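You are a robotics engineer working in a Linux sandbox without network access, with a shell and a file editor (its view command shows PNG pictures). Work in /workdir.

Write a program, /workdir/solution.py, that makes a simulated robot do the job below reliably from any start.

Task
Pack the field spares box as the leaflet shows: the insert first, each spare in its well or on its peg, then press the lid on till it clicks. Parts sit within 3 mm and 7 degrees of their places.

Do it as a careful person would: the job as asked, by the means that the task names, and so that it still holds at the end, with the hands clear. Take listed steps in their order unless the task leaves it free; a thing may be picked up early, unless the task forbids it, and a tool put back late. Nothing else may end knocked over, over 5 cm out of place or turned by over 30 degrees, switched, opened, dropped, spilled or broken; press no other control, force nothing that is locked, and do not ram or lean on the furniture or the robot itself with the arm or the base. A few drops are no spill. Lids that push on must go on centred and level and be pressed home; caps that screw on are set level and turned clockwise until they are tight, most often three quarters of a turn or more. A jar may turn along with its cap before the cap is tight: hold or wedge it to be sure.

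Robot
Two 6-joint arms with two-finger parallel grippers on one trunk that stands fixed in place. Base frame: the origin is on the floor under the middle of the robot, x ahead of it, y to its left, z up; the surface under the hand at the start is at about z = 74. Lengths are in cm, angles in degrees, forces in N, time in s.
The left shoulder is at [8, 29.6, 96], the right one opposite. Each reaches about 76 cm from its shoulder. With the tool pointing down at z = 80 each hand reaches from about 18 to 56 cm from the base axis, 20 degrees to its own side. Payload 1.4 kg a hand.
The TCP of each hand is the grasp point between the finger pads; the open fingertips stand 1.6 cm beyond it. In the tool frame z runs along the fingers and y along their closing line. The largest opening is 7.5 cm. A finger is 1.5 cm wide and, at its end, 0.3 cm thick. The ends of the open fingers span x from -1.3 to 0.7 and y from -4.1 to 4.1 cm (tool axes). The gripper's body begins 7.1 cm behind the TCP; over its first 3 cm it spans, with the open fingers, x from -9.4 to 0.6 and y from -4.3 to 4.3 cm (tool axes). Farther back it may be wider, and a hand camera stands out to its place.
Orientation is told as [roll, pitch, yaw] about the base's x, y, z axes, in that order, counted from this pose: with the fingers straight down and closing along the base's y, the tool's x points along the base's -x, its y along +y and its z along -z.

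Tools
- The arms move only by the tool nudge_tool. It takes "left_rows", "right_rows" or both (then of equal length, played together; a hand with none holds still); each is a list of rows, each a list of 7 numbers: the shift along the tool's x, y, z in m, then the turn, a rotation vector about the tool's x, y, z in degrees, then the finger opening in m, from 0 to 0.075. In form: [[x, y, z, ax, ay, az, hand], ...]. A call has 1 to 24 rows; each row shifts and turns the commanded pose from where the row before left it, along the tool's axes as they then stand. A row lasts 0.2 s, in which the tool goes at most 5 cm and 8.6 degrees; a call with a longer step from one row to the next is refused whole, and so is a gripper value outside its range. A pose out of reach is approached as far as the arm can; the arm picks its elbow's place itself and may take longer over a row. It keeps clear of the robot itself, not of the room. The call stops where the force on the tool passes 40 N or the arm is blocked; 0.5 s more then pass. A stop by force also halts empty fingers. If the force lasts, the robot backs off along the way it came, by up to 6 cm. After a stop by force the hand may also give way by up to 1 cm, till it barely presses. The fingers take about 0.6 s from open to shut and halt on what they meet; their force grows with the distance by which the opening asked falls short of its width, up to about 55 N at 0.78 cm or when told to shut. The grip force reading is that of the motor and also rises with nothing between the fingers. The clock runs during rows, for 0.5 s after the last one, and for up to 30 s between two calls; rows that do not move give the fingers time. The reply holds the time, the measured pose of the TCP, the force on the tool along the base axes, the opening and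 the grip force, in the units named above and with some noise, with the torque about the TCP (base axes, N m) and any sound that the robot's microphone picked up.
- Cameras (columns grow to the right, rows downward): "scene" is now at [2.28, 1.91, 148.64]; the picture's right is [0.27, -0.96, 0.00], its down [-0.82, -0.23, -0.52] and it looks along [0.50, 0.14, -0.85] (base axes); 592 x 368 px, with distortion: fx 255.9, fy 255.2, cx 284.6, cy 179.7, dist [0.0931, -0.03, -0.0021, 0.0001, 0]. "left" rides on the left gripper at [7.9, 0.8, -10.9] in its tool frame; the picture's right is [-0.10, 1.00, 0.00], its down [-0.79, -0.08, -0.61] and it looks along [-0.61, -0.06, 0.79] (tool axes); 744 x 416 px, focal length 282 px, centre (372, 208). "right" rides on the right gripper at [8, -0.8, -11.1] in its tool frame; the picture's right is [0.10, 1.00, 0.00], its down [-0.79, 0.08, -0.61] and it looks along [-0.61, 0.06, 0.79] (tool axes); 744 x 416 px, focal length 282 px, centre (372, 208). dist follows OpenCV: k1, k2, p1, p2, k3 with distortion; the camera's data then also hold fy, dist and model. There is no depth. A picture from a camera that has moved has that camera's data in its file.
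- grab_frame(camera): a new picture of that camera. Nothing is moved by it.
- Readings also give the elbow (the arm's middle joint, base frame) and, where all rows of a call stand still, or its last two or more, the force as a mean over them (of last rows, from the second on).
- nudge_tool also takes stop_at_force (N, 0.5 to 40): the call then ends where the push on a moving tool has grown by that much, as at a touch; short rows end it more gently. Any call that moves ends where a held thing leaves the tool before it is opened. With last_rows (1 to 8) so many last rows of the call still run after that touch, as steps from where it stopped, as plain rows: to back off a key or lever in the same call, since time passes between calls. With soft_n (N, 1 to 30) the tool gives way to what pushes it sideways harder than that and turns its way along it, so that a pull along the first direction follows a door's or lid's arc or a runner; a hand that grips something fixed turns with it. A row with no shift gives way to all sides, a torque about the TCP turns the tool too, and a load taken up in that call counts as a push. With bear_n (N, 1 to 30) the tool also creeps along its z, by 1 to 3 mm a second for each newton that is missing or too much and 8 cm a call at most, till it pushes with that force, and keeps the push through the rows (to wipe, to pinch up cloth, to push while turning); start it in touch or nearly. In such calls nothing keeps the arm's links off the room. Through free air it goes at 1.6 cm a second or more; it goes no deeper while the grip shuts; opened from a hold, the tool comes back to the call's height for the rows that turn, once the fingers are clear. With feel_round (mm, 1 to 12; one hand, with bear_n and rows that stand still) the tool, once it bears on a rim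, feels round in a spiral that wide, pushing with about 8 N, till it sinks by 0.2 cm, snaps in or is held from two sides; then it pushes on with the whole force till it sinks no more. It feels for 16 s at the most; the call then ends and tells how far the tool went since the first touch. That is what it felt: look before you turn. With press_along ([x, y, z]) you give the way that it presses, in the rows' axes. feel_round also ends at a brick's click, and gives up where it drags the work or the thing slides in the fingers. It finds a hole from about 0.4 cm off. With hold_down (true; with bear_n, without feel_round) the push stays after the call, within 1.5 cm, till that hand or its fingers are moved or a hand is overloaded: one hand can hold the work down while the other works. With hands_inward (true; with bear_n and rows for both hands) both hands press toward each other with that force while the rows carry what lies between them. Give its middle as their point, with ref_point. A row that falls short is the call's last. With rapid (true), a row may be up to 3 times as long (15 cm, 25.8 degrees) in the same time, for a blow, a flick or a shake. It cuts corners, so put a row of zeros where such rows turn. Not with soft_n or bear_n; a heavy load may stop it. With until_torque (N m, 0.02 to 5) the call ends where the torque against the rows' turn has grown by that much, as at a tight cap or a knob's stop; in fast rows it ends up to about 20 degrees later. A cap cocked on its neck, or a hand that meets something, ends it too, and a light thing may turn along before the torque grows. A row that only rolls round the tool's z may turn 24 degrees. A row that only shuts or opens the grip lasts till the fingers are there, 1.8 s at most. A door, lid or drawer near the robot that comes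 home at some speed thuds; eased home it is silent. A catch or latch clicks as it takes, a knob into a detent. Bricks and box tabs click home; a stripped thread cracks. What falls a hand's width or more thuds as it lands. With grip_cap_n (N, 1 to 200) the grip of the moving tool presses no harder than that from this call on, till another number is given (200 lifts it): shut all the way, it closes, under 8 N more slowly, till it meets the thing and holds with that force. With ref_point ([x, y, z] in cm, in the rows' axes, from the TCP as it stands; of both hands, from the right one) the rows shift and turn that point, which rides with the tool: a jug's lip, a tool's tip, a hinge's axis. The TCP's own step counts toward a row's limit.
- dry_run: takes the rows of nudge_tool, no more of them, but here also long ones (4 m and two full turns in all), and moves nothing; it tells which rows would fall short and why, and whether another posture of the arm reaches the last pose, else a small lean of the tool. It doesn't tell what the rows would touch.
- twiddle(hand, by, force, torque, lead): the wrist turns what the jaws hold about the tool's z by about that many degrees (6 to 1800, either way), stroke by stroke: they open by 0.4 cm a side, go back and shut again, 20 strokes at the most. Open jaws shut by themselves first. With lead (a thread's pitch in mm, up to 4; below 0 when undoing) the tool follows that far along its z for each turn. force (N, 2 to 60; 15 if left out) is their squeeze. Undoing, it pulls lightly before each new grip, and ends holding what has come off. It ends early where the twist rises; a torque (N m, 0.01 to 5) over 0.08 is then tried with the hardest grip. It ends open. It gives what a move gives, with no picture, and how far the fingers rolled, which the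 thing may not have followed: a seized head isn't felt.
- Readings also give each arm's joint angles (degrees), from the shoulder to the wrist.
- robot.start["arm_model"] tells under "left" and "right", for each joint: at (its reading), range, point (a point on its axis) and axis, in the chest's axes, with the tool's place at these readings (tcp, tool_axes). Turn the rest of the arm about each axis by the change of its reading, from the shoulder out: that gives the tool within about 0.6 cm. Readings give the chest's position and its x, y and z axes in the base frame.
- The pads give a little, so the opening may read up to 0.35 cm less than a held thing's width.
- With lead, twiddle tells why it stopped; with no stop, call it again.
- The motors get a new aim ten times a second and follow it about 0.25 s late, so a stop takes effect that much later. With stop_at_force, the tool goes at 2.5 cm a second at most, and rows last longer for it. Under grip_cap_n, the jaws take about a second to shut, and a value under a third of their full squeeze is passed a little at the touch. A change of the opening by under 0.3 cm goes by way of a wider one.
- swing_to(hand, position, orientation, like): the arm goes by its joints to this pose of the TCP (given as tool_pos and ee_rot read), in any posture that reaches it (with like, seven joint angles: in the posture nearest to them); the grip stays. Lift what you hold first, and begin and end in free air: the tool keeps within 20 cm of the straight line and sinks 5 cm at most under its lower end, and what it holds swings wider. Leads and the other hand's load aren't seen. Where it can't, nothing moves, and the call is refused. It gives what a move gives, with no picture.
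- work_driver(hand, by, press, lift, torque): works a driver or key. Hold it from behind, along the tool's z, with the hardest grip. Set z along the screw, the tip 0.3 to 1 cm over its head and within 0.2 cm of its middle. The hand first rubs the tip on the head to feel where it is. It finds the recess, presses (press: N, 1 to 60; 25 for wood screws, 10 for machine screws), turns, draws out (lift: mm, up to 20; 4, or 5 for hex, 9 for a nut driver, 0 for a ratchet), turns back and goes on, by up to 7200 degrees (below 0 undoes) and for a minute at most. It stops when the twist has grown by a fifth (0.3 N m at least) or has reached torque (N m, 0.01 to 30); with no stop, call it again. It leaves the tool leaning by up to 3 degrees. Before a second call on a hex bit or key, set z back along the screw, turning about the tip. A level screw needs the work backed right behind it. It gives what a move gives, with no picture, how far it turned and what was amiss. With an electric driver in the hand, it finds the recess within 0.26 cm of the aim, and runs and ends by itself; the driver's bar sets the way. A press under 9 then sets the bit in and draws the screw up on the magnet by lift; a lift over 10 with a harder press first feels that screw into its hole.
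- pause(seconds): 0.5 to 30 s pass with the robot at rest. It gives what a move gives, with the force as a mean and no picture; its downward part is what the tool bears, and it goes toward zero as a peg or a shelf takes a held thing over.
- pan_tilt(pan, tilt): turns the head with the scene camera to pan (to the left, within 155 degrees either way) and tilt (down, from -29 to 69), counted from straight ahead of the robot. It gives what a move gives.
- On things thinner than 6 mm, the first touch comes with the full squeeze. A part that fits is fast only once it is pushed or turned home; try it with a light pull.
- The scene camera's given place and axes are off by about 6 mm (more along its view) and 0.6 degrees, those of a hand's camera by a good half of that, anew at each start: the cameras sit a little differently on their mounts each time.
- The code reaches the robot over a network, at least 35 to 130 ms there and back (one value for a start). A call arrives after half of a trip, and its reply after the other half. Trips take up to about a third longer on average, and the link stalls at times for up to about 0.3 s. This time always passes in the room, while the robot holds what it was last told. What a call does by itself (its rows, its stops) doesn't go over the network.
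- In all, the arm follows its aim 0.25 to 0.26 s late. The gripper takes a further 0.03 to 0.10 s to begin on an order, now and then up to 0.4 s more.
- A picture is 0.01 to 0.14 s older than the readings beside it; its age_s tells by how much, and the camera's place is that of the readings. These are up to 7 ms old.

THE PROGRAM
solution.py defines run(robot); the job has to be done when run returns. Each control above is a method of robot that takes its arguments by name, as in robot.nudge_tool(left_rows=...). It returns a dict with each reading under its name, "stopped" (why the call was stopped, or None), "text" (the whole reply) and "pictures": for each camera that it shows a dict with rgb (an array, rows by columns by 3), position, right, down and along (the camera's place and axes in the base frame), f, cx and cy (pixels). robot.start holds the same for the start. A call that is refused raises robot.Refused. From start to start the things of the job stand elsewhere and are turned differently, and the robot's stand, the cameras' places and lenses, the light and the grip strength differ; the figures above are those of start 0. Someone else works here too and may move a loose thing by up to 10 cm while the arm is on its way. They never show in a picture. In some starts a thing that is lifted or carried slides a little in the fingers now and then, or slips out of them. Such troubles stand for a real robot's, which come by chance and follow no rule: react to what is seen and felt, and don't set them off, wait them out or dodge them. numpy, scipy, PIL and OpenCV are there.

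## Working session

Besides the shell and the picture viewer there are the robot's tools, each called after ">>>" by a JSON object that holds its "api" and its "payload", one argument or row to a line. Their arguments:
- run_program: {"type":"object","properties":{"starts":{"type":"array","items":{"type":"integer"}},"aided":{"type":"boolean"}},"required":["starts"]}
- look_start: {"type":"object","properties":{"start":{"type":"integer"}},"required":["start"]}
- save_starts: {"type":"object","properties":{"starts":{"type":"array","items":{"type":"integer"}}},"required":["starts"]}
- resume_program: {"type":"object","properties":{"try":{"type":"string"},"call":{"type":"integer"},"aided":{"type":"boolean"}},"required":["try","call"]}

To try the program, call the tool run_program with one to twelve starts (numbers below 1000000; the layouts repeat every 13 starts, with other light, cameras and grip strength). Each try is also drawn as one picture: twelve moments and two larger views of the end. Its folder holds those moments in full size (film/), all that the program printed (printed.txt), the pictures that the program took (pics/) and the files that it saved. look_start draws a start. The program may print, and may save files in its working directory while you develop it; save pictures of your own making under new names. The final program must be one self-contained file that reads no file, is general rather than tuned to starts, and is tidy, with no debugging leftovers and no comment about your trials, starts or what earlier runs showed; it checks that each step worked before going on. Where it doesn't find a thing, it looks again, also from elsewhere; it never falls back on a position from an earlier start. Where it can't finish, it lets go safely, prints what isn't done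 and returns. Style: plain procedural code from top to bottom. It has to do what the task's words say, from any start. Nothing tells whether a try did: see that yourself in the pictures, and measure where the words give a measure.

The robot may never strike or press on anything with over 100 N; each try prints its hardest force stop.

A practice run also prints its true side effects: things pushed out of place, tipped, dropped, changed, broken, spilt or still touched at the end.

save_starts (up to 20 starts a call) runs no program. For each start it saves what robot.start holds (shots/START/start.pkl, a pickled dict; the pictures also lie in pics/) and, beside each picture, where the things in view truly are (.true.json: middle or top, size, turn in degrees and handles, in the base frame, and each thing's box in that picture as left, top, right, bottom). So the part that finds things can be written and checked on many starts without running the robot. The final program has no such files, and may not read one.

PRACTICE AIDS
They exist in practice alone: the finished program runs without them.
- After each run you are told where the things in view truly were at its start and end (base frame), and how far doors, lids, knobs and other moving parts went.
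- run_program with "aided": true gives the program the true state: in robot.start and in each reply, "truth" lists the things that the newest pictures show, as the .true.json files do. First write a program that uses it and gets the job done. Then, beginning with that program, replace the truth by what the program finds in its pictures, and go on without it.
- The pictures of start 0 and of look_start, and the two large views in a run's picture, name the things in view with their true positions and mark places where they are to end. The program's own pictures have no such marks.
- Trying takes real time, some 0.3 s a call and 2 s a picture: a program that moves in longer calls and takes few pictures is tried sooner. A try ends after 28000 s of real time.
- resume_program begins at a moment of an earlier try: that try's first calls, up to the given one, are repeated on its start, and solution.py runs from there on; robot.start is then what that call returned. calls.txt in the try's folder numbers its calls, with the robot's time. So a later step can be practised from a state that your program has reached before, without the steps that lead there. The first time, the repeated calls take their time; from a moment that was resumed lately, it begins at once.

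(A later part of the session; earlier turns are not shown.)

```bash
cd /workdir; cat src/e_*.py src/f_*.py
```

```text
# ---------------------------------------------------------------- keeping track of things

PAD = np.array([0.1, 0.0, 1.3])
SLIDE = np.diag(np.r_[0.25, 0.02, 0.35, np.radians([1, 7, 3])] ** 2)


def things():
    """The things whose places are known, the large ones first and the trays last."""
    names = [name for name, frame in FRAMES.items() if 'kind' in frame and not is_lost(name)]
    return sorted(names, key=lambda name: (name.endswith('tray'), -FRAMES[name]['model']['radius']))


def held_by(hand):
    return [name for name in things() if FRAMES[name]['parent'] == hand]


def slack(name):
    """The covariance of how a thing may have shifted: in the fingers, in its seat or on the table."""
    frame = FRAMES[name]
    if frame['parent'] in ARMS:
        at_pads = adjoint(inverse(frame['pose']) @ shift(*PAD))
        return at_pads @ SLIDE @ at_pads.T
    if frame['parent'] is None:
        return doubt(0.5, 0.02, 0.1, 4, room_axes(frame['pose']))
    return doubt(0.12, 0.05, 0.3, 0.5) if name == 'insert' else doubt(0.08, 0.05, 2, 10)


def fit_frames(shot, names, extra=0):
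    """Fits these frames' models as one rigid group, from where they are believed to be."""
    pose, slope = between(shot['camera'], names[0])
    group = [(FRAMES[name]['model'], between(names[0], name)[0]) for name in names]
    result = fit(shot, group, pose, slope @ STATE['cov'] @ slope.T + extra, scenery(shot, names))
    return result and dict(result, slope=slope)


def follow(shot, name):
    """Finds a thing again close to its place and learns from it: 'seen', 'hidden' or 'missing'."""
    held = FRAMES[name]['parent'] in ARMS
    for extra in (np.zeros((6, 6)), slack(name)):
        result = shot['fits'][name] = fit_frames(shot, [name], extra)
        if result is None or (result['share'] < 0.4 and result['distinct'] < 45):
            return 'missing' if extra.any() else 'hidden'
        if (result['edge_match'] > (0.5 if extra.any() else 0.4) and result['surprise'] < (12 if held else 25)
                and (result['colour_match'] > 0.35 or len(result['spots']) < 6)):
            loosen(name, extra)
            trust = 0.02 if name.endswith('tray') else 1
            learn(result['slope'], trust * result['information'], trust * result['pull'])
            return 'seen'
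    return 'missing'


def find_fingers(shot, hand):
    """Learns from the empty fingers how the camera sits on the hand."""
    result = shot['fits'][hand] = fit_frames(shot, [hand])
    if result and result['edge_match'] > 0.5 and result['surprise'] < 40:
        learn(result['slope'], result['information'] / 4, result['pull'] / 4)


def find_bearings(shot):
    """While a camera's aim is still vague, sets it roughly by all that it shows."""
    names = [name for name in things() if FRAMES[name]['parent'] not in ARMS]
    if names:
        slope = between(shot['camera'], names[0])[1][3:]
        if np.trace(slope @ STATE['cov'] @ slope.T) > np.radians(2.5) ** 2:
            result = fit_frames(shot, names)
            if not result or result['edge_match'] < 0.35 or result['distinct'] < 100:
                return False
            learn(result['slope'], result['information'] / 50, result['pull'] / 50)
    return True


def digest(camera, picture):
    """Updates the estimate by a picture; the shot that comes back tells what was seen in it."""
    shot = dict(prepare(camera, picture), fits={}, status={})
    if camera in ARMS:
        arm = ARMS[camera]
        note_joints(camera, joints_near(camera, arm['joints'], 0.05, read_camera(picture) @ inverse(arm['mount'])))
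        if not held_by(camera):
            find_fingers(shot, camera)
    else:
        set_frame(shot['camera'], None, read_camera(picture), doubt(0.4, 0.9, 0.5, 0.5))
    shot['aimed'] = find_bearings(shot)
    if shot['aimed']:
        for name in things():
            shot['status'][name] = follow(shot, name)
    return shot


def look(robot, camera):
    return digest(camera, robot.grab_frame(camera=camera)['pictures'][camera])


# ---------------------------------------------------------------- searching a picture for things

LARGE = ['insert', 'lid', 'box', 'lid tray', 'picking tray']
SPARES = ['pot', 'oil', 'reel', 'primer', 'filter 1', 'filter 2', 'nut 1', 'nut 2', 'sprocket']
BENCH = (50, 5), (30, 60)
LEAST_RATING = {'picking tray': 0.6, 'box': 0.9, 'nut': 1.15}


def kind_of(name):
    return name.rstrip(' 12')


def grid(centre, half, step):
    """Points a step apart on a level rectangle."""
    xs, ys = (c + step * np.arange(-round(h / step), round(h / step) + 1) for c, h in zip(centre, half))
    return np.dstack(np.meshgrid(xs, ys)).reshape(-1, 2)


def covers(name, point, margin=0.0):
    """Whether a point lies over a known thing's footprint."""
    if name not in things():
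        return False
    inside = carry(inverse(where(name)), np.r_[point[:2], TABLE])
    return (np.abs(inside[:2]) < FRAMES[name]['model']['size'][:2] / 2 + margin).all()


def ground(kind, point):
    """The height at which a thing of this kind would stand there."""
    if kind == 'box' or kind.endswith('tray'):
        return TABLE
    if kind not in LARGE and covers('insert', point):
        return where('insert')[2, 3] + INSERT['top']
    on_tray = covers('lid tray', point) or covers('picking tray', point)
    return TABLE + TRAY_FLOOR * (on_tray or (kind in LARGE and 'lid tray' not in things()))


def rests(kind, step, lying):
    """The poses in which a thing may rest on the origin, about a step apart at its rim."""
    model, pose = MODELS[kind], np.eye(4)
    if lying:
        pose = shift(z=model['size'][0] / 2) @ turn('y', 90) @ turn('z', 90) @ shift(*-model['middle'])
    whole = 360 if lying else model['symmetry']
    count = int(np.radians(whole) * model['radius'] / step / 1.5) + 1
    return [turn('z', whole * k / count) @ pose for k in range(count)]


def guesses(shot, kind, area, lying):
    """Poses within an area (centre and half sizes) where the picture has a thing's colours and outline, best first."""
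    model, camera = MODELS[kind], where(shot['camera'])
    tile, blur, farthest = (10, 2, 150) if kind in LARGE else (5, 1, 48)
    found, jitter = [], np.array([0.5, 0.5, 0, 0, 0, 0.75 / model['radius']])
    for spot in grid(*area, tile):
        spot = np.r_[spot, ground(kind, spot)]
        seen = inverse(camera) @ shift(*spot)
        if not in_picture(shot, seen[:3, 3], -20) or seen[2, 3] > farthest:
            continue
        step = 2 * blur * seen[2, 3] / shot['focal'][0]
        steps = np.pad(grid((0, 0), (tile / 2, tile / 2), step), ((0, 0), (0, 4)))
        for rest in rests(kind, step, lying):
            view = outlook(shot, [(model, rest)], seen, most=100)
            colours = colour_scores(shot, view, seen, steps[:, :3])
            if view['share'] < 0.5 or colours.max() < 0.25:
                break
            likely = np.nonzero(colours > colours.max() - 0.35)[0]
            scores = edge_scores(shot, view, seen, steps[likely], blur) + 0.15 * colours[likely]
            if scores.max() > 0.25:
                best = np.repeat(likely[np.argsort(-scores)[:6]], 30)
                finer = steps[best] + STATE['random'].uniform(-step, step, (len(best), 6)) * jitter
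                scores = edge_scores(shot, view, seen, finer, blur - 1) + 0.15 * colours[best]
                found.append((scores.max(), shift(*spot) @ as_pose(finer[scores.argmax()]) @ rest, spot[2]))
    for _, pose, level in sorted(found, key=lambda entry: -entry[0]):
        ray = pose[:3, 3] - camera[:3, 3]
        yield shift(*ray / ray[2] * (ground(kind, pose[:3, 3]) - level)) @ pose


def is_free(kind, pose):
    """Whether no known thing is where this one would be."""
    middle = carry(pose, MODELS[kind]['middle'])
    for name in things():
        other = FRAMES[name]['model']
        if name in LARGE:
            packing = name != 'lid' and kind not in LARGE and FRAMES['insert']['parent'] == 'box'
            taken = name.endswith('tray') == kind.endswith('tray') and covers(name, middle, 0.5) and not packing
        else:
            gap = np.linalg.norm(carry(where(name), other['middle']) - middle)
            taken = kind not in LARGE and gap < 0.45 * (other['size'][0] + MODELS[kind]['size'][0])
        if taken:
            return False
    return True


def rating(result):
    return result['edge_match'] + result['colour_match'] / 2 if result else 0


def candidates(shot, kind, area, lying):
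    """A few different guesses at a thing, each fitted to the picture and rated."""
    model, camera, tried, rated = MODELS[kind], inverse(where(shot['camera'])), [], []
    for pose in guesses(shot, kind, area, lying):
        if len(tried) == 6:
            break
        apart = [as_step(inverse(other) @ pose) for other in tried]
        if is_free(kind, pose) and all(np.linalg.norm(step[:3]) > 0.3 * model['radius']
                                       or (kind != 'nut' and np.linalg.norm(step[3:]) > 1) for step in apart):
            tried.append(pose)
            spread_of_guess = (0.6, 0.2, 0.3, 3) if kind in LARGE else (0.15, 0.1, 5 * lying, 8)
            result = fit(shot, [(model, np.eye(4))], camera @ pose, doubt(*spread_of_guess, room_axes(pose)), scenery(shot))
            if result and result['share'] > 0.5:
                rated.append(dict(result, kind=kind, guess=pose, rating=rating(result)))
    return rated


def take_up(shot, name, candidate):
    """Enters a thing that has been found into the estimate."""
    kind, pose = candidate['kind'], candidate['guess']
    set_frame(name, None, pose, doubt(3, 0.04, 0.1 if lean(pose) < 45 else 5, 15, room_axes(pose)),
              model=MODELS[kind], kind=kind, lost=False)
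    learn(between(shot['camera'], name)[1], candidate['information'], candidate['pull'])
    shot['status'][name] = 'seen'


def search(shot, names, area=BENCH, lying=False, leniency=0.0):
    """Searches a picture for those of these things that are lost and takes up the ones it is sure of."""
    lost = [name for name in names if is_lost(name)]
    kinds = sorted(set(map(kind_of, lost))) if shot['aimed'] else []
    rated = [candidate for kind in kinds for candidate in candidates(shot, kind, area, lying)]
    for candidate in sorted(rated, key=lambda candidate: -candidate['rating']):
        kind = candidate['kind']
        wanted = [name for name in lost if kind_of(name) == kind and is_lost(name)]
        if wanted and candidate['rating'] > LEAST_RATING.get(kind, 1.0) - leniency and is_free(kind, candidate['guess']):
            take_up(shot, wanted[0], candidate)
```

```bash
cd /workdir; cat src/g_*.py src/h_*.py
```

```text
# ---------------------------------------------------------------- moving the soft arms
# A joint sticks until its command leads it by some degrees, so every command
# leads by what that joint last needed in that direction, plus its give under a load.

LEAD = np.array([[-0.7, -1.7, -1.4, -1.4, -1.25, -1.1], [0.7, 1.5, 0.7, 1.5, 1.25, 1.1]])
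STIFFNESS = np.radians([8000, 8000, 8000, 1000, 1000, 1000])
JITTER_SHARE = np.array([0, 0.5, 1, 0.5, 0, 0])
HOLDING_URGE = np.array([0.55, 0.3, 0.3, 0.3, 0.4, 0.4])
SMALLEST_MOVE = np.array([0.04, 0.08, 0.06, 0.1, 0.1, 0.1])
TRAVEL_HEIGHT = TABLE + 9
SHOULDER = 1


class Setback(Exception):
    """A step did not work. The job goes on from what the robot then holds and sees."""


def link_angles(hand):
    """The joint readings corrected for the play and give of the gears."""
    arm = ARMS[hand]
    return arm['joints'] + arm['effect'][:, 10:] @ arm['errors'][10:]


def angles_for(hand, poses):
    """The link angles at which the tool truly has these poses."""
    arm = ARMS[hand]
    angles = joints_for(hand, inverse(FRAMES[hand + ' foot']['pose']) @ poses @ inverse(FRAMES[hand]['pose']))
    typical = np.where(np.isfinite(angles), angles, arm['joints']).reshape(-1, 6)[0]
    return angles - joint_errors(hand, typical, np.zeros(6)) @ arm['errors']


def pose_at(hand, angles):
    """The tool's true pose at these link angles."""
    true = angles + joint_errors(hand, angles, np.zeros(6)) @ ARMS[hand]['errors']
    return FRAMES[hand + ' foot']['pose'] @ arm_chain(hand, true)[0] @ FRAMES[hand]['pose']


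def room_to_limits(angles):
    """Degrees left to the nearest joint limit or to a straight elbow; negative when out of reach."""
    room = np.minimum(angles - JOINT_LOW, JOINT_HIGH - angles)
    room[..., 2] = np.minimum(room[..., 2], angles[..., 2] - np.degrees(FOREARM_BEND) - 3)
    return np.nan_to_num(room.min(), nan=-99)


def within_limits(commands):
    low = JOINT_LOW + 0.5
    low[2] = np.degrees(FOREARM_BEND) + 3
    return np.clip(commands, low, JOINT_HIGH - 0.5)


def take_reply(reply):
    for hand, arm in ARMS.items():
        note_joints(hand, read_joints(reply, hand))
        arm['width'] = reply[hand + '_grip_width']
        FRAMES[hand]['model'] = gripper_model(arm['width'])
    STATE['reply'] = reply
    STATE['clicks'] += sum(sound in reply['text'].lower() for sound in ('click', 'snap'))


def friction_band(hand, angles):
    """The middle and half the width of the range of leads within which the joints stick at these angles.
    The jitter of the motors' aim narrows it as the elbow straightens."""
    arm = ARMS[hand]
    tool, axes, points = arm_chain(hand, angles)
    give = np.einsum('ij,ij->i', axes, np.cross(carry(tool, PAD) - points, [0, 0, -arm['load']])) / STIFFNESS
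    jitter = 0.3 / np.sin(max(np.radians(angles[2]) - FOREARM_BEND, 0.1) / 2) - 0.45
    return arm['lead'].mean(0) - give, np.maximum(np.ptp(arm['lead'], axis=0) / 2 - jitter * JITTER_SHARE, 0.2)


def learn_leads(hand, ways):
    """Joints that have just slipped, each in this way (1, -1, or 0 if not), trail by the lead that they need."""
    arm, now = ARMS[hand], link_angles(hand)
    middle, half = friction_band(hand, now)
    surplus = np.clip(arm['command'] - now - middle - ways * half, -0.8, 0.8) * (half > 0.4)
    arm['lead'] = np.clip(arm['lead'] + surplus * np.abs(ways) * (0.2 + 0.1 * np.outer([-1, 1], ways)), LEAD - 1.2, LEAD + 1.2)


def restate_command(robot, hand, command=None):
    """Sets the command outright, as rows add up their errors and a stop leaves it unknown. By default the arm stays put."""
    arm = ARMS[hand]
    if command is None:
        command, arm['urge'] = link_angles(hand) + friction_band(hand, arm['joints'])[0], np.zeros(6)
    arm['command'] = within_limits(command)
    pose = arm_chain(hand, arm['command'])[0]
    take_reply(robot.swing_to(hand=hand, position=pose[:3, 3].tolist(), like=list(STATE['reply'][hand + '_joint angles']),
                              orientation=Rotation.from_matrix((pose @ DOWN)[:3, :3]).as_euler('xyz', True).tolist()))


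def send(robot, hand, commands, **options):
    """Plays joint commands, one to a row. It is a setback if the robot stops or its load slips out."""
    arm = ARMS[hand]
    rows, last = [], arm_chain(hand, arm['command'])[0]
    for command in within_limits(commands):
        pose = arm_chain(hand, command)[0]
        step = as_step(inverse(last) @ pose)
        pieces = int(max(np.linalg.norm(step[:3]) / 4.9, np.degrees(np.linalg.norm(step[3:])) / 8.5)) + 1
        for k in range(pieces):
            moved = as_pose(step * k / pieces)[:3, :3].T @ step[:3] / pieces
            rows.append([*(moved / 100).tolist(), *np.degrees(step[3:] / pieces).tolist(), arm['opening'] / 100])
        last, arm['command'] = pose, command
    for first in range(0, len(rows), 24):
        reply = robot.nudge_tool(**{hand + '_rows': rows[first:first + 24]}, **options)
        trouble = reply['stopped'] or ('out of reach' in reply['text'] and 'a pose was out of reach')
        if trouble:
            arm.update(command=read_joints(reply, hand), load=max(arm['load'], 0))
        take_reply(reply)
        if trouble or (held_by(hand) and arm['opening'] == 0 and arm['width'] < 0.4):
            restate_command(robot, hand)
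            raise Setback(trouble or 'it slipped out of the fingers')


def drive(robot, hand, path, free=True):
    """Leads the links along a path of angles; in free air it learns how far each joint trails."""
    arm, start = ARMS[hand], link_angles(hand)
    steps = np.diff(np.r_[[start], path], axis=0)
    ways = np.clip(steps / (0.3 * np.abs(steps).mean(0) + 0.02), -1, 1)
    middles, halves = np.transpose([friction_band(hand, angles) for angles in path], (1, 0, 2))
    leads = middles + ways * halves
    arm['urge'] = 0.7 * ways[-1]
    send(robot, hand, np.r_[[start + leads[0]], path + leads])
    if free:
        learn_leads(hand, np.trunc(ways[-1]) * ((link_angles(hand) - start) * ways[-1] > 1))


def inch(robot, hand, goal, coarseness=1):
    """One small step toward link angles: a joint that is off is led harder each time until it slips,
    and is eased once it is there."""
    arm, now = ARMS[hand], link_angles(hand)
    error, (middle, half) = goal - now, friction_band(hand, now)
    off = np.abs(error) > SMALLEST_MOVE * coarseness
    harder = np.abs(arm['urge']) + 0.07 * coarseness + 0.4 * np.minimum(np.abs(error), 0.8) / half
    urge = np.sign(error) * np.where(error * arm['urge'] > 0, np.clip(harder, 0.65, 1 + 1.3 / half), 0.65)
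    urge = np.where(off, urge, np.where(arm['urge'] < 0, -1, 1) * HOLDING_URGE)
    changed, arm['urge'] = off | (urge != arm['urge']), urge
    send(robot, hand, [np.where(changed, now + off * error + middle + urge * half, arm['command'])])
    learn_leads(hand, np.sign(error) * (off & ((link_angles(hand) - now) * np.sign(error) > 0.2)))


def bear(robot, hand, load):
    """Commands the joints to stay where they are under a load (N, downward). A load below zero presses down."""
    arm, now = ARMS[hand], link_angles(hand)
    arm.update(load=load, urge=np.zeros(6))
    send(robot, hand, np.linspace(arm['command'], now + friction_band(hand, now)[0], 4)[1:])


def grip(robot, hand, opening, force=200):
    arm = ARMS[hand]
    arm['opening'] = float(np.clip(opening, 0, OPEN))
    send(robot, hand, [arm['command']] * 2, grip_cap_n=force)


def line_to(hand, goal, step):
    """Link angles along the straight way from the tool's pose to the goal."""
    start = where(hand)
    way = as_step(inverse(start) @ goal)
    count = int(max(np.linalg.norm(way[:3]), np.degrees(np.linalg.norm(way[3:])) / 2.5) / step) + 1
    path = angles_for(hand, np.array([start @ as_pose(way * (k + 1) / count) for k in range(count)]))
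    path += np.linspace(1, 0, count + 1)[1:, None] * (link_angles(hand) - angles_for(hand, start))
    if not np.isfinite(path).all():
        raise Setback('a pose was out of reach')
    return path


def glide(robot, hand, goal, step=1.0, free=True):
    drive(robot, hand, line_to(hand, goal, step), free)


def angles_to_put(hand, point, pose, wrist_slack):
    """Link angles for a tool pose. Wrist joints that are nearly right stay put; the others keep a point of the tool true."""
    now, angles = link_angles(hand), line_to(hand, pose, 9)[-1]
    angles[3:] = np.where(np.abs(angles - now) < wrist_slack, now, angles)[3:]
    for _ in range(3):
        here = carry(pose_at(hand, angles), point)
        _, axes, points = arm_chain(hand, angles)
        slope = np.radians(np.cross(axes[:3], here - points[:3]).T)
        angles[:3] += np.linalg.solve(slope.T @ slope + 1e-4 * np.eye(3), slope.T @ (carry(pose, point) - here))
    return angles


def settle(robot, hand, goal, tolerance, wrist_slack=2):
    """Brings the pads to their place in a tool pose by small steps."""
    for _ in range(10):
        angles = angles_to_put(hand, PAD, goal, wrist_slack)
        near = np.linalg.norm(carry(goal, PAD) - carry(where(hand), PAD)) < tolerance
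        if near and np.abs(angles - link_angles(hand))[3:].max() < wrist_slack:
            return
        inch(robot, hand, angles, tolerance / 0.08)


def lowest_point(hand, pose):
    spheres = hand_points(hand, OPEN)
    heights = [(carry(pose, spheres[:, :3])[:, 2] - spheres[:, 3]).min()]
    for name in held_by(hand):
        heights.append(carry(pose @ FRAMES[name]['pose'], FRAMES[name]['model']['creases'][:, :3])[:, 2].min())
    return min(heights)


def raised(hand, pose, height):
    """The pose raised by a height, and drawn in toward the shoulder as far as the arm's reach calls for."""
    outward = unit(pose[:2, 3] - [6, 30 * SIDE[hand]])
    options = [shift(*-outward * pull, height) @ pose for pull in (0, 1, 2, 4, 7)]
    return next((option for option in options if room_to_limits(angles_for(hand, option)) > 2.5), pose)


def rise(robot, hand):
    """Takes the hand and its load straight up until they are truly above everything on the table."""
    for _ in range(5):
        lack = TRAVEL_HEIGHT - lowest_point(hand, where(hand))
        if lack < 0.7:
            return
        glide(robot, hand, raised(hand, where(hand), min(lack + 0.3, 4.5)), 1.2)
    raise Setback('the hand could not rise')


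def travel(robot, hand, goal):
    """Goes by the joints to a pose above the things, keeping the hand and its load above them."""
    rise(robot, hand)
    start, end = link_angles(hand), angles_for(hand, goal)
    if room_to_limits(end) < 0:
        raise Setback('a pose was out of reach')
    speed = np.array([4, 5, 6, 7, 7, 7]) * (0.8 if held_by(hand) else 1)
    count = int((np.abs(end - start) / speed).max() * 1.3) + 2
    share = np.linspace(0, 1, count + 1)[1:]
    share = (share + (1 - np.cos(np.pi * share)) / 2) / 2
    path = start + share[:, None] * (end - start)
    for k in range(count - 1):
        pose = pose_at(hand, path[k])
        lack = TRAVEL_HEIGHT + 1 - lowest_point(hand, pose)
        if lack > 0:
            path[k] = angles_for(hand, raised(hand, pose, lack))
    drive(robot, hand, path)
    restate_command(robot, hand, ARMS[hand]['command'])


def park(robot, hand):
    pose = tool_pose((22, 48 * SIDE[hand], 96), 25 * SIDE[hand], 5)
    if np.linalg.norm(where(hand)[:3, 3] - pose[:3, 3]) > 5:
        travel(robot, hand, pose)


def make_way(robot, hand):
    """Parks the other hand."""
    park(robot, 'right' if hand == 'left' else 'left')


def begin_motion(robot):
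    STATE['clicks'] = 0
    for arm in ARMS.values():
        arm.update(lead=LEAD.copy(), load=0, urge=np.zeros(6), opening=OPEN)
    take_reply(robot.start)
    for hand in ARMS:
        restate_command(robot, hand)


# ---------------------------------------------------------------- choosing grips
# A grip is told by its yaw and tilt in the thing's axes. A spare that lies on its side is
# stood up by a steep tilt, or is first gripped from above (tilt 90) and laid down elsewhere.

TILTS = (0, 8, -8, 16, 24, 30, 36, 42, 47, 51, 53, 55, 58, -36, -40, -44, 90)
# Height of the fingertips above a thing's foot, then the width for each yaw of the grip.
GRIPS = {'pot': (1.45, {0: 3.6}), 'oil': (1.45, {0: 2.55}), 'reel': (1.45, {0: 4.2}), 'primer': (1.35, {0: 2.0}),
         'filter': (1.45, {0: 1.5}), 'nut': (0.45, {0: 1.65}), 'sprocket': (0.4, {0: 3.3}),
         'insert': (2.0, {0: 0.9, 90: 3.3, 180: 0.9, 270: 3.3}), 'lid': (1.2, {0: 1.05, 90: 5.75})}
RELEASE = 0.7


@functools.lru_cache(maxsize=None)
def hand_points(hand, opening):
    """Spheres (centre and radius, tool axes) that outline the fingers, the gripper and its camera."""
    depths = np.r_[np.arange(1.55, -3, -0.35), np.arange(-3.3, -7.2, -0.75)]
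    _, back, front, thick = (np.interp(-depths, -np.array(FINGER)[:, 0], column) for column in np.array(FINGER).T)
    points = [[x, side * (opening / 2 + y), z, 0]
              for z, x0, x1, y1 in zip(depths, back, front, thick) for side in (1, -1)
              for x, y in [(x0, 0), (x1, 0)] + [(x, y1) for x in np.linspace(x0, x1, int((x1 - x0) / 0.8) + 2)]]
    points += [[x, y * half, z, 0.5] for x in np.linspace(-8.9, 0.2, 7) for y in np.linspace(-1, 1, 6)
               for z, half in ((-7.6, 3.9), (-9.6, 3.9), (-11.5, 5))]
    camera = [[x, 0.8 * SIDE[hand], z, radius] for x, z, radius in ((8, -11, 1.4), (9, -12.2, 1.2), (5, -13, 1.4))]
    return np.array(points + camera + [[-4.4, 0, -15, 5]])


def others(*names):
    """The models of all things but these, each with its pose."""
    return [(FRAMES[name]['model'], where(name)) for name in things() if name not in names]


def solids_near(centre, placed):
    """The solids (planes in the room's axes) of these placed models near a point, and last the table."""
    solids = []
    for model, pose in placed:
        normals = model['planes'][..., :3] @ pose[:3, :3].T
        planes = np.tile([0.0, 0.0, 0.0, -99.0], (len(normals), 16, 1))
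        planes[:, :normals.shape[1]] = np.dstack([normals, model['planes'][..., 3] - normals @ pose[:3, 3]])
        solids.append(planes[(planes @ np.r_[centre, 1]).max(1) < 18])
    return np.vstack(solids + [np.tile([0.0, 0.0, 1.0, -TABLE], (1, 16, 1))]).astype(np.float32)


def clearance(spheres, poses, solids, floor=-np.inf):
    """The least distance between the solids and the spheres at any of these poses, lifted to the floor if below it."""
    centres = np.vstack([carry(pose, spheres[:, :3]) for pose in poses])
    radii = np.tile(spheres[:, 3], len(poses))
    centres[:, 2] = np.maximum(centres[:, 2], floor)
    low = centres[:, 2] - radii < TRAVEL_HEIGHT - 1
    points = np.c_[centres[low], np.ones(low.sum())].astype(np.float32)
    distances = np.tensordot(solids, points, (2, 1)).max(1).min(0, initial=9)
    return (distances - radii[low]).min(initial=9)


def site(kind, pose, placed):
    """What the hand has to mind when it is on a thing at this pose among these placed models."""
    centre = pose[:3, 3]
    farthest = np.vstack([centre] + [carry(at, model['creases'][:, :3]) for model, at in placed]).max(0)
    return dict(kind=kind, pose=pose, solids=solids_near(centre, placed), surveyed=farthest[:2] + [4, 1.5],
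                own=solids_near(centre, [(MODELS[kind], pose)])[:-1], known={})


def grip_on(kind, yaw, tilt):
    """The tool's pose in a thing's axes."""
    lowest = (np.array([[0.72, 1.55], [-0.43, 1.55]]) - PAD[::2]) @ [np.sin(np.radians(tilt)), np.cos(np.radians(tilt))]
    y = INSERT['rib'][1] if kind == 'insert' else 0
    return tool_pose((0, y, GRIPS[kind][0] + lowest.max()), yaw, tilt) @ shift(*-PAD)


def above(hand, pose, height):
    """The pose raised by this height; from 6 cm on it is also drawn in toward the shoulder."""
    outward = unit(pose[:2, 3] - [6, 30 * SIDE[hand]])
    return shift(*-outward * max(0, height - 6) * 0.6, height) @ pose


def overhead(hand, tool, pose):
    """The tool pose from which the hand comes down on a thing at this pose."""
    return above(hand, tool, TRAVEL_HEIGHT + 0.3 - pose[2, 3])


def approach_cost(hand, tool, openings, place):
    """The cost of coming down to this tool pose; infinite if out of reach or blocked."""
    angles = angles_for(hand, np.array([tool, above(hand, tool, 3), overhead(hand, tool, place['pose'])]))
    room, spheres = room_to_limits(angles), hand_points(hand, openings[0])
    if room < 2.5 or min(clearance(spheres, [tool], place[solids]) for solids in ('solids', 'own')) < 0.05:
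        return np.inf
    floor = carry(tool, PAD)[2] + 0.2
    gap = min(clearance(spheres, [above(hand, tool, height) for height in (0, 1.2, 3)], place['solids'], floor),
              clearance(hand_points(hand, openings[1]), [tool], place['solids'], floor))
    if gap < -0.05:
        return np.inf
    centres = carry(tool, spheres[:, :3])
    unknown = (centres[:, :2] + spheres[:, 3:] - place['surveyed'])[centres[:, 2] - spheres[:, 3] < TABLE + 13]
    straightness = max(0, (64 / (angles[0, 2] - np.degrees(FOREARM_BEND))) ** 2 - 1)
    return (9 * max(0, 1 - gap / 0.8) ** 2 + 2 * max(0, 1 - room / 14) ** 2 + (angles[0, 5] / 110) ** 2
            + straightness + unknown.max(initial=0))


def best_approach(place, hand, style, tilt, spare):
    """The cheapest way to have the hand on a thing with this much opening to spare: cost and grip."""
    kind, key = place['kind'], (hand, style, tilt, spare)
    if key not in place['known']:
        width, options = GRIPS[kind][1][style], [(np.inf, None)]
        for yaw in range(style, style + 360, MODELS[kind]['symmetry'] if kind in LARGE else 5 if 50 < tilt < 60 else 15):
            tool = place['pose'] @ grip_on(kind, yaw, tilt)
            if tool[2, 2] < -0.5 and abs(tool[2, 1]) < (0.5 if kind in LARGE else 0.14):
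                cost = approach_cost(hand, tool, (min(OPEN, width + spare), width), place)
                off_flats = yaw % 60 - 30 if kind == 'nut' and spare != RELEASE else 0
                options.append((cost + (off_flats / 12) ** 2, grip_on(kind, yaw, tilt)))
        place['known'][key] = min(options, key=lambda option: option[0])
    return place['known'][key]


def leaning_cost(tilt, fine):
    """Fine work wants an upright tool."""
    return (max(tilt, -2 * tilt) / 18) ** 2 if fine else (tilt / 45) ** 2


def plan_move(source, target, fine, failed=()):
    """The best hand and grip to carry a thing from one site to another. Ways that have failed cost more."""
    best = dict(cost=np.inf)
    for tilt, hand, (style, width) in itertools.product(TILTS, SIDE, GRIPS[source['kind']][1].items()):
        cost = leaning_cost(tilt, fine) + 3 * failed.count((hand, tilt))
        for spare, narrowness in ((2.2, 0), (1.0, 1)):
            if cost + narrowness < best['cost']:
                picking, pick = best_approach(source, hand, style, tilt, spare)
                placing, place = best_approach(target, hand, style, tilt, RELEASE) if picking < np.inf else (0, None)
                if cost + narrowness + picking + placing < best['cost']:
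                    best = dict(cost=cost + narrowness + picking + placing, hand=hand, tilt=tilt, style=style, width=width,
                                opening=min(OPEN, width + spare), pick=pick, source=source['pose'],
                                target=target['pose'] @ place @ inverse(pick))
    return best


def free_sites(name, lying=False):
    """Free places on the table in front of the robot where a thing could be put down, the roomiest first."""
    kind, placed = FRAMES[name]['kind'], others(name)
    model, found = MODELS[kind], []
    outline = np.c_[model['creases'][:, :3], np.zeros(len(model['creases']))]
    turns = range(0, 360, 45) if lying or name in LARGE else [0]
    for spot, yaw in itertools.product(grid((38, 0), (10, 20), 5), turns):
        pose = shift(*spot, TABLE) @ turn('z', yaw) @ rests(kind, 9, lying)[0]
        if is_free(kind, pose) and not any(covers(other, spot, 2) for other in LARGE if other != name):
            gap = clearance(outline, [pose], solids_near(pose[:3, 3], placed)[:-1])
            if gap > 2 and yaw < (model['symmetry'] or 360) + 360 * lying:
                found.append((min(gap, 7) - np.linalg.norm(spot - [39, 0]) / 8, pose))
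    return [site(kind, pose, placed) for _, pose in sorted(found, key=lambda entry: -entry[0])[:24]]


def plan_by_way_of_table(name, source, target, failed):
    """The first leg of a way that puts the thing down in between to take it anew, with the cost of all legs."""
    best = dict(cost=np.inf)
    for count, stop in enumerate(free_sites(name)):
        first = plan_move(source, stop, False, failed)
        cost = first['cost'] + 3 + (plan_move(stop, target, True)['cost'] if first['cost'] < best['cost'] else 0)
        if cost < best['cost']:
            best = dict(first, cost=cost)
        if count > best['cost']:
            break
    return best


def plan_turning_over(name, source, failed):
    """A move that lays a fallen spare down where it can be stood up."""
    upright = free_sites(name)[:6]
    for stop in free_sites(name, lying=True):
        first = plan_move(source, stop, False, failed)
        if first['cost'] < np.inf and min(plan_move(stop, last, False)['cost'] for last in upright) < 12:
            return first
    return dict(cost=np.inf)


def seat_of(name):
    """The frame that a thing belongs in, its foot's pose there, and how deep it goes in."""
    if name == 'insert':
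        return 'box', shift(z=INSERT['foot']), BOX['height'] - INSERT['foot']
    if name == 'lid':
        return 'box', shift(z=BOX['height'] - LID['plug']), LID['plug']
    kind, x, y, _ = SEATS[SPARES.index(name)]
    foot, mouth = (INSERT['top'], INSERT['peg']) if kind in ON_PEG else (INSERT['well'], INSERT['top'])
    return 'insert', shift(x, y, foot), mouth - foot


def packing_cost(insert_pose):
    """How awkward it will be to reach all the seats of an insert at this pose."""
    placed, total = [(MODELS['box'], where('box')), (MODELS['insert'], insert_pose)], 0
    for name in SPARES:
        seat = site(kind_of(name), insert_pose @ seat_of(name)[1], placed)
        best = 40
        for tilt, hand in itertools.product(TILTS, SIDE):
            if leaning_cost(tilt, True) < best:
                best = min(best, leaning_cost(tilt, True) + best_approach(seat, hand, 0, tilt, RELEASE)[0])
        placed.append((MODELS[seat['kind']], seat['pose']))
        total += best
    return total


def plan_next(name, failed):
    """The next move that brings a thing toward its seat. Its goal is given in the frame it will rest in."""
    kind, (parent, seat, _) = FRAMES[name]['kind'], seat_of(name)
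    source, ways = site(kind, where(name), others(name)), []
    for yaw in (0, 180) if name == 'insert' else [0]:
        target = site(kind, where(parent) @ seat @ turn('z', yaw), others(name))
        later = packing_cost(target['pose']) if name == 'insert' else 0
        direct = plan_move(source, target, True, failed)
        ways.append((direct['cost'] + later, direct, parent))
        if direct['cost'] > 8:
            detour = plan_by_way_of_table(name, source, target, failed)
            ways.append((detour['cost'] + later, detour, None))
    cost, plan, parent = min(ways, key=lambda way: way[0])
    if cost == np.inf and lean(source['pose']) > 45:
        plan, parent = plan_turning_over(name, source, failed), None
    if plan['cost'] == np.inf:
        raise Setback('no hand can get at it')
    return dict(plan, parent=parent, goal=inverse(where(parent)) @ plan['target'])


def plan_putting_aside(name, plan):
    """The plan for a thing that is already in the hand, changed so that it ends on a free place."""
    kind, ways = FRAMES[name]['kind'], []
    stops = free_sites(name)[:10] + free_sites(name, lying=True)[:10 * (plan['tilt'] == 90)]
    back = site(kind, plan['source'], others(name))
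    for rank, stop in enumerate([back] + stops if name in LARGE and is_free(kind, back['pose']) else stops + [back]):
        cost, place = best_approach(stop, plan['hand'], plan['style'], plan['tilt'], RELEASE)
        if cost < np.inf:
            ways.append((cost + rank / 2, stop['pose'] @ place @ inverse(plan['pick'])))
    return dict(plan, parent=None, goal=min(ways, key=lambda way: way[0])[1] if ways else plan['source'])
```

```bash
cd /workdir; cat src/j_*.py src/k_*.py
```

```text
# ---------------------------------------------------------------- picking and placing

HOVER = 0.45
# Where the foot is tried, from the middle of its seat, when it does not go in at once.
SEARCH_OFFSETS = np.r_[np.zeros((2, 3)), 0.08 * circle(4), 0.15 * circle(6)[[0, 3, 1, 4, 2, 5]]]
WEIGHTS = {'insert': 1.7, 'lid': 1.0}


def lose(name):
    """Marks a thing's place as unknown; its frame keeps the place where it last was."""
    rehang(name, None)
    FRAMES[name]['lost'] = True


def aim_grip(robot, name, plan):
    """Looks at the thing to be picked and gives the tool's pose for the grip."""
    if look(robot, plan['hand'])['status'].get(name) == 'missing':
        lose(name)
        raise Setback('it is not where it was')
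    moved = as_step(inverse(plan['source']) @ where(name))
    if np.linalg.norm(moved[:3]) > 1.2 or np.linalg.norm(moved[3:]) > 0.3:
        raise Setback('it stands otherwise than it seemed to')
    return where(name) @ plan['pick']


def check_hold(robot, name, hand):
    """Looks at a thing in the hand; gives what else the picture shows."""
    for _ in range(2):
        status = look(robot, hand)['status']
        if status.get(name) == 'seen':
            return status
    raise Setback('it is not in the fingers as it should be')


def pick_up(robot, name, plan):
    hand, kind = plan['hand'], FRAMES[name]['kind']
    make_way(robot, hand)
    ARMS[hand]['opening'] = plan['opening']
    travel(robot, hand, overhead(hand, plan['source'] @ plan['pick'], plan['source']))
    top = carry(where(name), MODELS[kind]['creases'][:, :3])[:, 2].max()
    over_top = top + 1.6 - carry(where(name) @ plan['pick'], PAD)[2]
    for height, tolerance in ((over_top, 0.3), (0, 0.2)):
        goal = above(hand, aim_grip(robot, name, plan), height)
        glide(robot, hand, goal)
        settle(robot, hand, goal, tolerance)
    settle(robot, hand, aim_grip(robot, name, plan), 0.1)
    note('grasp', name, plan)  # DEV
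    grip(robot, hand, 0, 200 if name in LARGE else 25)
    note('gripped', name, plan)  # DEV
    if abs(ARMS[hand]['width'] + 0.1 - plan['width']) > 0.4:
        grip(robot, hand, plan['opening'])
        lose(name)
        raise Setback('the fingers did not close on it')
    loosen(name, doubt(0.1, 0.02, 1.5, 12 if kind == 'nut' else 2))
    rehang(name, hand)
    ARMS[hand]['load'] = WEIGHTS.get(name, 0.2)
    rise(robot, hand)
    check_hold(robot, name, hand)
    note('lifted', name, plan)  # DEV


def goal_of(name, plan):
    """The pose in which a held thing is to rest. A spare may be turned about its own axis as it sits in the fingers."""
    twist = 0 if name in LARGE else heading(plan['pick'] @ FRAMES[name]['pose'])
    return where(plan['parent']) @ plan['goal'] @ turn('z', twist)


def tool_for(name, plan):
    return goal_of(name, plan) @ inverse(FRAMES[name]['pose'])


def height_left(name, plan):
    return where(name)[2, 3] - goal_of(name, plan)[2, 3]


def watch(robot, name, plan):
    """Looks at a held thing and at its seat."""
    if check_hold(robot, name, plan['hand']).get(plan['parent']) == 'missing':
        raise Setback(f"the {plan['parent']} is not where it was")


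def bring_over(robot, name, plan, heights):
    """Carries a held thing over its goal and comes down to each of these heights in turn."""
    hand = plan['hand']
    travel(robot, hand, overhead(hand, tool_for(name, plan), goal_of(name, plan)))
    for height in heights:
        watch(robot, name, plan)
        goal = above(hand, tool_for(name, plan), height)
        glide(robot, hand, goal)
        settle(robot, hand, goal, 0.3)


def shoulder_way(hand, point):
    """How far a point that rides with the tool goes for each degree of the shoulder."""
    _, axes, points = arm_chain(hand, link_angles(hand))
    return np.radians(np.cross(axes[SHOULDER], point - points[SHOULDER]))


def misalignment(name, plan, mouth):
    """How far a held thing's rim would miss a pose if the shoulder alone lowered it there."""
    foot = where(name)[:3, 3]
    way = shoulder_way(plan['hand'], foot)
    miss = foot + way / way[2] * (mouth[2, 3] - foot[2]) - mouth[:3, 3]
    turned = as_step(inverse(mouth) @ where(name))[3:] * FRAMES[name]['model']['radius']
    return np.linalg.norm(np.r_[miss, turned * ([0.3, 0.3, 0.7] if name in LARGE else [0.25, 0.25, 0])])


def line_up(robot, name, plan, lift):
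    """Holds a thing just over the mouth of its seat, so that lowering the shoulder alone takes it in."""
    hand, large = plan['hand'], name in LARGE
    tolerance, wrist_slack = (0.06, 0.25) if large else (0.04, 1.2)
    watch(robot, name, plan)
    for _ in range(4):
        mouth, in_hand = lift @ goal_of(name, plan), FRAMES[name]['pose']
        way = shoulder_way(hand, mouth[:3, 3])
        tool = shift(*way / way[2] * HOVER) @ mouth @ inverse(in_hand)
        for step in range(25):
            angles, now = angles_to_put(hand, in_hand[:3, 3], tool, wrist_slack), link_angles(hand)
            if abs((angles - now)[SHOULDER] * way[2]) < 0.25:
                angles[SHOULDER] = now[SHOULDER]
                if misalignment(name, plan, mouth) < tolerance + 0.001 * step:
                    break
            inch(robot, hand, angles)
        inch(robot, hand, link_angles(hand))
        note('inched', name, plan, lift)  # DEV
        watch(robot, name, plan)
        note('lined', name, plan, lift)  # DEV
        if misalignment(name, plan, lift @ goal_of(name, plan)) < tolerance + 0.025:
            return


def dip(robot, hand, level):
    """Lowers the pads to a level by the shoulder alone, or until the hand bears lightly on something."""
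    arm = ARMS[hand]
    sticking = sum(friction_band(hand, arm['joints']))[SHOULDER]
    for _ in range(20):
        command, angle = arm['command'].copy(), link_angles(hand)[SHOULDER]
        if carry(where(hand), PAD)[2] < level or command[SHOULDER] - angle > sticking + 1.2:
            return
        command[SHOULDER] = max(command[SHOULDER] + 0.3, angle + sticking - 0.2)
        send(robot, hand, [command])


def lower(robot, name, plan, height):
    """Dips a held thing to a height above its goal."""
    dip(robot, plan['hand'], carry(where(plan['hand']), PAD)[2] + height - height_left(name, plan))


def unsettle_box():
    """Contact may have shifted the box, and the insert in it."""
    loosen('box', doubt(0.15, 0, 0, 0.6))
    if FRAMES['insert']['parent'] == 'box':
        loosen('insert', doubt(0.05, 0, 0, 0.2))


def let_go(robot, hand, opening):
    bear(robot, hand, 0)
    grip(robot, hand, opening)
    for name in held_by(hand):
        rehang(name, None)
    rise(robot, hand)


def confirm_rest(robot, name, plan, pose, cov):
    """Lets go of a thing and sees whether it stays at this pose."""
    let_go(robot, plan['hand'], plan['width'] + (RELEASE if plan['parent'] and name in SPARES else 2))
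    set_frame(name, plan['parent'], inverse(where(plan['parent'])) @ pose, cov)
    if plan['parent']:
        unsettle_box()
    status = look(robot, plan['hand'])['status'].get(name)
    note('rests', name, plan)  # DEV
    if status == 'missing':
        lose(name)
        raise Setback('it did not stay where it was put')


def set_down(robot, name, plan):
    """Stands a held thing on the table."""
    bring_over(robot, name, plan, [0.8])
    lower(robot, name, plan, -0.15)
    pose = shift(*where(name)[:2, 3] - plan['goal'][:2, 3]) @ goal_of(name, plan)
    confirm_rest(robot, name, plan, pose, doubt(0.2, 0.03, 0.1, 5, room_axes(pose)))


def push_down(robot, name, plan):
    """Takes a thing that has entered its seat down to the floor of it."""
    hand = plan['hand']
    glide(robot, hand, shift(z=-height_left(name, plan) - 0.1) @ where(hand), 0.5, free=False)
    lower(robot, name, plan, 0)
    unsettle_box()
    watch(robot, name, plan)
    note('pushed', name, plan)  # DEV
    return height_left(name, plan) < 0.35


def put_in(robot, name, plan):
    """Puts a held thing into its seat."""
    hand, depth = plan['hand'], seat_of(name)[2]
    over_rim = where('box')[2, 3] + BOX['height'] + 0.8 - goal_of(name, plan)[2, 3]
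    bring_over(robot, name, plan, [over_rim, depth + 0.9] if name in SPARES else [depth + 1.2])
    for offset in SEARCH_OFFSETS:
        line_up(robot, name, plan, shift(*offset[:2], depth))
        checkpoint('hover')  # DEV
        lower(robot, name, plan, depth - (0.5 if name == 'lid' else 0.3))
        note('dipped', name, plan, shift(z=depth))  # DEV
        if height_left(name, plan) < depth - 0.2 and (name == 'lid' or push_down(robot, name, plan)):
            cov = doubt(0.06, 0.1, 0.4, 0.4) if name in LARGE else doubt(0.04, 0.05, 1, 8)
            return confirm_rest(robot, name, plan, goal_of(name, plan), cov)
        glide(robot, hand, shift(z=depth + 0.8 - height_left(name, plan)) @ where(hand), 0.5, free=False)
        unsettle_box()
    raise Setback('it would not go into its place')


def pressing_pose(hand):
    """The most upright tool pose with the fingertips on the middle of the lid's handle, and its cost."""
    spot = carry(where('lid'), np.array([0, 0, LID['handle'][4]]))
    azimuth = np.degrees(np.arctan2(spot[1] - 30 * SIDE[hand], spot[0] - 6))
    for tilt in range(10, 55, 3):
        pose = tool_pose(spot, azimuth, tilt) @ shift(-0.6, 0, -FINGER[0][0])
        if angles_for(hand, pose)[2] > 60:
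            break
    return tilt, pose


def press_lid(robot):
    """Presses on the middle of the lid, straight down and harder and harder, until it clicks."""
    hand = min(SIDE, key=lambda hand: pressing_pose(hand)[0])
    make_way(robot, hand)
    ARMS[hand]['opening'] = 0.3
    travel(robot, hand, above(hand, pressing_pose(hand)[1], 4))
    for height in (1.5, 0.5):
        if look(robot, hand)['status'].get('lid') == 'missing':
            raise Setback('the box is not where it was')
        goal = above(hand, pressing_pose(hand)[1], height)
        glide(robot, hand, goal)
        settle(robot, hand, goal, 0.2)
    dip(robot, hand, carry(goal, PAD)[2] - 1.2)
    clicks = STATE['clicks']
    for force in range(6, 40, 3):
        home = STATE['clicks'] > clicks
        bear(robot, hand, -force)
        say('press', force, STATE['reply'][hand + '_wrist_force'], where(hand)[:3, 3] - goal[:3, 3], ARMS[hand]['command'] - link_angles(hand))  # DEV
        if home:
            break
    STATE['lid home'] = STATE['clicks'] > clicks
    bear(robot, hand, 0)
    glide(robot, hand, above(hand, where(hand), 4))
    unsettle_box()
    if look(robot, hand)['status'].get('lid') == 'missing' or not STATE['lid home']:
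        raise Setback('it did not click')


# ---------------------------------------------------------------- the job

ORDER = ['insert', *SPARES, 'lid']
FIRST_VIEWS = [(38, -15), (58, -15), (58, 18), (38, 18)]
MORE_VIEWS = [(28, 25), (48, 32), (66, 25), (66, 4), (48, 4), (28, 4), (28, -10), (28, -25), (48, -30), (66, -22), (66, -6)]
AROUND = np.array([(0, 0), (7, 0), (-7, 0), (0, 9), (0, -9)])


def is_packed(name):
    return not is_lost(name) and FRAMES[name]['parent'] == seat_of(name)[0]


def view(robot, spot):
    """Looks at a spot of the bench with the nearer hand's camera."""
    hand = 'left' if spot[1] > 0 else 'right'
    spot = np.clip(spot, (26, -50), (68, 55))
    azimuth = np.degrees(np.arctan2(spot[1] - 30 * SIDE[hand], spot[0] - 6))
    poses = [tool_pose((*spot, TABLE), azimuth, tilt) @ shift(1.4, 0, -17) for tilt in range(8, 50, 8)]
    make_way(robot, hand)
    ARMS[hand]['opening'] = OPEN
    travel(robot, hand, next((pose for pose in poses if room_to_limits(angles_for(hand, pose)) > 5), poses[-1]))
    return look(robot, hand)


def overview(robot, pan=12, tilt=56):
    """Looks at the whole bench with the hands out of the way."""
    for hand in SIDE:
        park(robot, hand)
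    take_reply(robot.pan_tilt(pan=pan, tilt=tilt))
    return look(robot, 'scene')


def find_large_things(robot):
    for pan, tilt in ((12, 56), (22, 52), (2, 60)):
        if any(map(is_lost, ('insert', 'lid', 'box'))):
            shot = overview(robot, pan, tilt)
            for name in ('insert', 'lid', 'box', 'picking tray'):
                search(shot, [name])
    if is_lost('lid tray') and not is_lost('insert') and not is_lost('lid'):
        middle = (where('insert')[:2, 3] + where('lid')[:2, 3]) / 2
        set_frame('lid tray', None, shift(*middle, TABLE) @ turn('z', heading(where('insert'))), doubt(0.5, 0.02, 0.1, 2),
                  model=MODELS['lid tray'], kind='lid tray')


def find_moved_box(shot):
    """Finds the box, with what is in it, within a hand's width of where it was."""
    names, wide = ['box'] + [name for name in ORDER if is_packed(name)], doubt(5, 0.02, 0.1, 15)
    best = max((fit_frames(shot, names, wide) for _ in range(8)), key=rating)
    if rating(best) > max(0.75, rating(fit_frames(shot, names)) + 0.1):
        loosen('box', wide)
        learn(best['slope'], best['information'], best['pull'])


def find_in_seat(shot, name):
    """Sees whether a lost spare sits in its seat after all."""
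    if name in FRAMES and is_lost(name) and is_packed('insert'):
        last = FRAMES[name]['pose']
        set_frame(name, 'insert', seat_of(name)[1], doubt(0.04, 0.05, 1, 20), lost=False)
        if rating(fit_frames(shot, [name])) < LEAST_RATING.get(kind_of(name), 1.0):
            FRAMES[name].update(parent=None, pose=last, lost=True)


def find(robot, names):
    """Looks from one place after another until these things are known, first around where they last were."""
    for leniency in (0, 0.12):
        find_large_things(robot)
        near = [where(name)[:2, 3] + step for name in names if name in FRAMES and is_lost(name) for step in AROUND]
        for spot in near + (MORE_VIEWS + FIRST_VIEWS):
            if not any(map(is_lost, names)):
                return
            shot = view(robot, spot)
            for name in SPARES:
                find_in_seat(shot, name)
            search(shot, [name for name in LARGE if name != 'lid tray'])
            for lying in (False, True):
                search(shot, SPARES, (spot, (15, 25)), lying, leniency)
        for name in SPARES:
            if any(map(is_lost, names)) and not is_lost(name) and not is_packed(name):
                lose(name)


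def survey(robot):
    find_large_things(robot)
    for spot in FIRST_VIEWS:
        search(view(robot, spot), SPARES)
    find(robot, ['box', *ORDER])


def check_contents(robot):
    """Sees the insert and every spare in its seat before the lid goes on."""
    unseen = ORDER[:-1]
    for step in AROUND:
        status = view(robot, where('box')[:2, 3] + step)['status']
        unseen = [name for name in unseen if status.get(name) != 'seen']
        if not unseen:
            return
    for name in set(unseen) & set(SPARES):
        lose(name)
    raise Setback('not seen in its seat: ' + ', '.join(unseen))


def empty_hands(robot, plan):
    """After a setback: takes the hands up, sees where the box now is and puts down what is still held."""
    for hand, arm in ARMS.items():
        restate_command(robot, hand)
        if arm['opening'] > 0 or arm['width'] < 0.4 or not held_by(hand):
            for name in held_by(hand):
                lose(name)
            let_go(robot, hand, max(arm['opening'], arm['width'] + RELEASE))
    if not is_lost('box'):
        find_moved_box(overview(robot))
    for name in held_by('left') + held_by('right'):
        set_down(robot, name, plan_putting_aside(name, plan))


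def pack(robot):
    """Packs the things in the leaflet's order, going back to any that is no longer in its seat."""
    failed, plan, troubled = {name: [] for name in ORDER}, None, False
    for _ in range(80):
        name = next((name for name in ORDER if not is_packed(name)), None)
        if name is None or len(failed[name]) > 7:
            return
        try:
            if troubled:
                empty_hands(robot, plan)
            plan, troubled = None, False
            find(robot, ['box', name])
            if is_lost('box') or is_lost(name):
                return
            if name == 'lid':
                check_contents(robot)
            if not is_packed(name):
                plan = plan_next(name, failed[name])
                note('plan', name, plan)  # DEV
                pick_up(robot, name, plan)
                checkpoint('held')  # DEV
                (put_in if plan['parent'] else set_down)(robot, name, plan)
                checkpoint('done')  # DEV
        except (Setback, robot.Refused) as trouble:
            print(f'Setback with the {name}: {trouble}')
            failed[name].append(plan and (plan['hand'], plan['tilt']))
            troubled = True


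def run(robot):
    begin_estimate(robot.start)
    begin_motion(robot)
    survey(robot)
    checkpoint('surveyed')  # DEV
    pack(robot)
    for hand in SIDE:
        park(robot, hand)
    left_over = [name for name in ORDER if not is_packed(name)]
    print('Not packed: ' + ', '.join(left_over) if left_over else 'The box is packed and its lid is on.')
```

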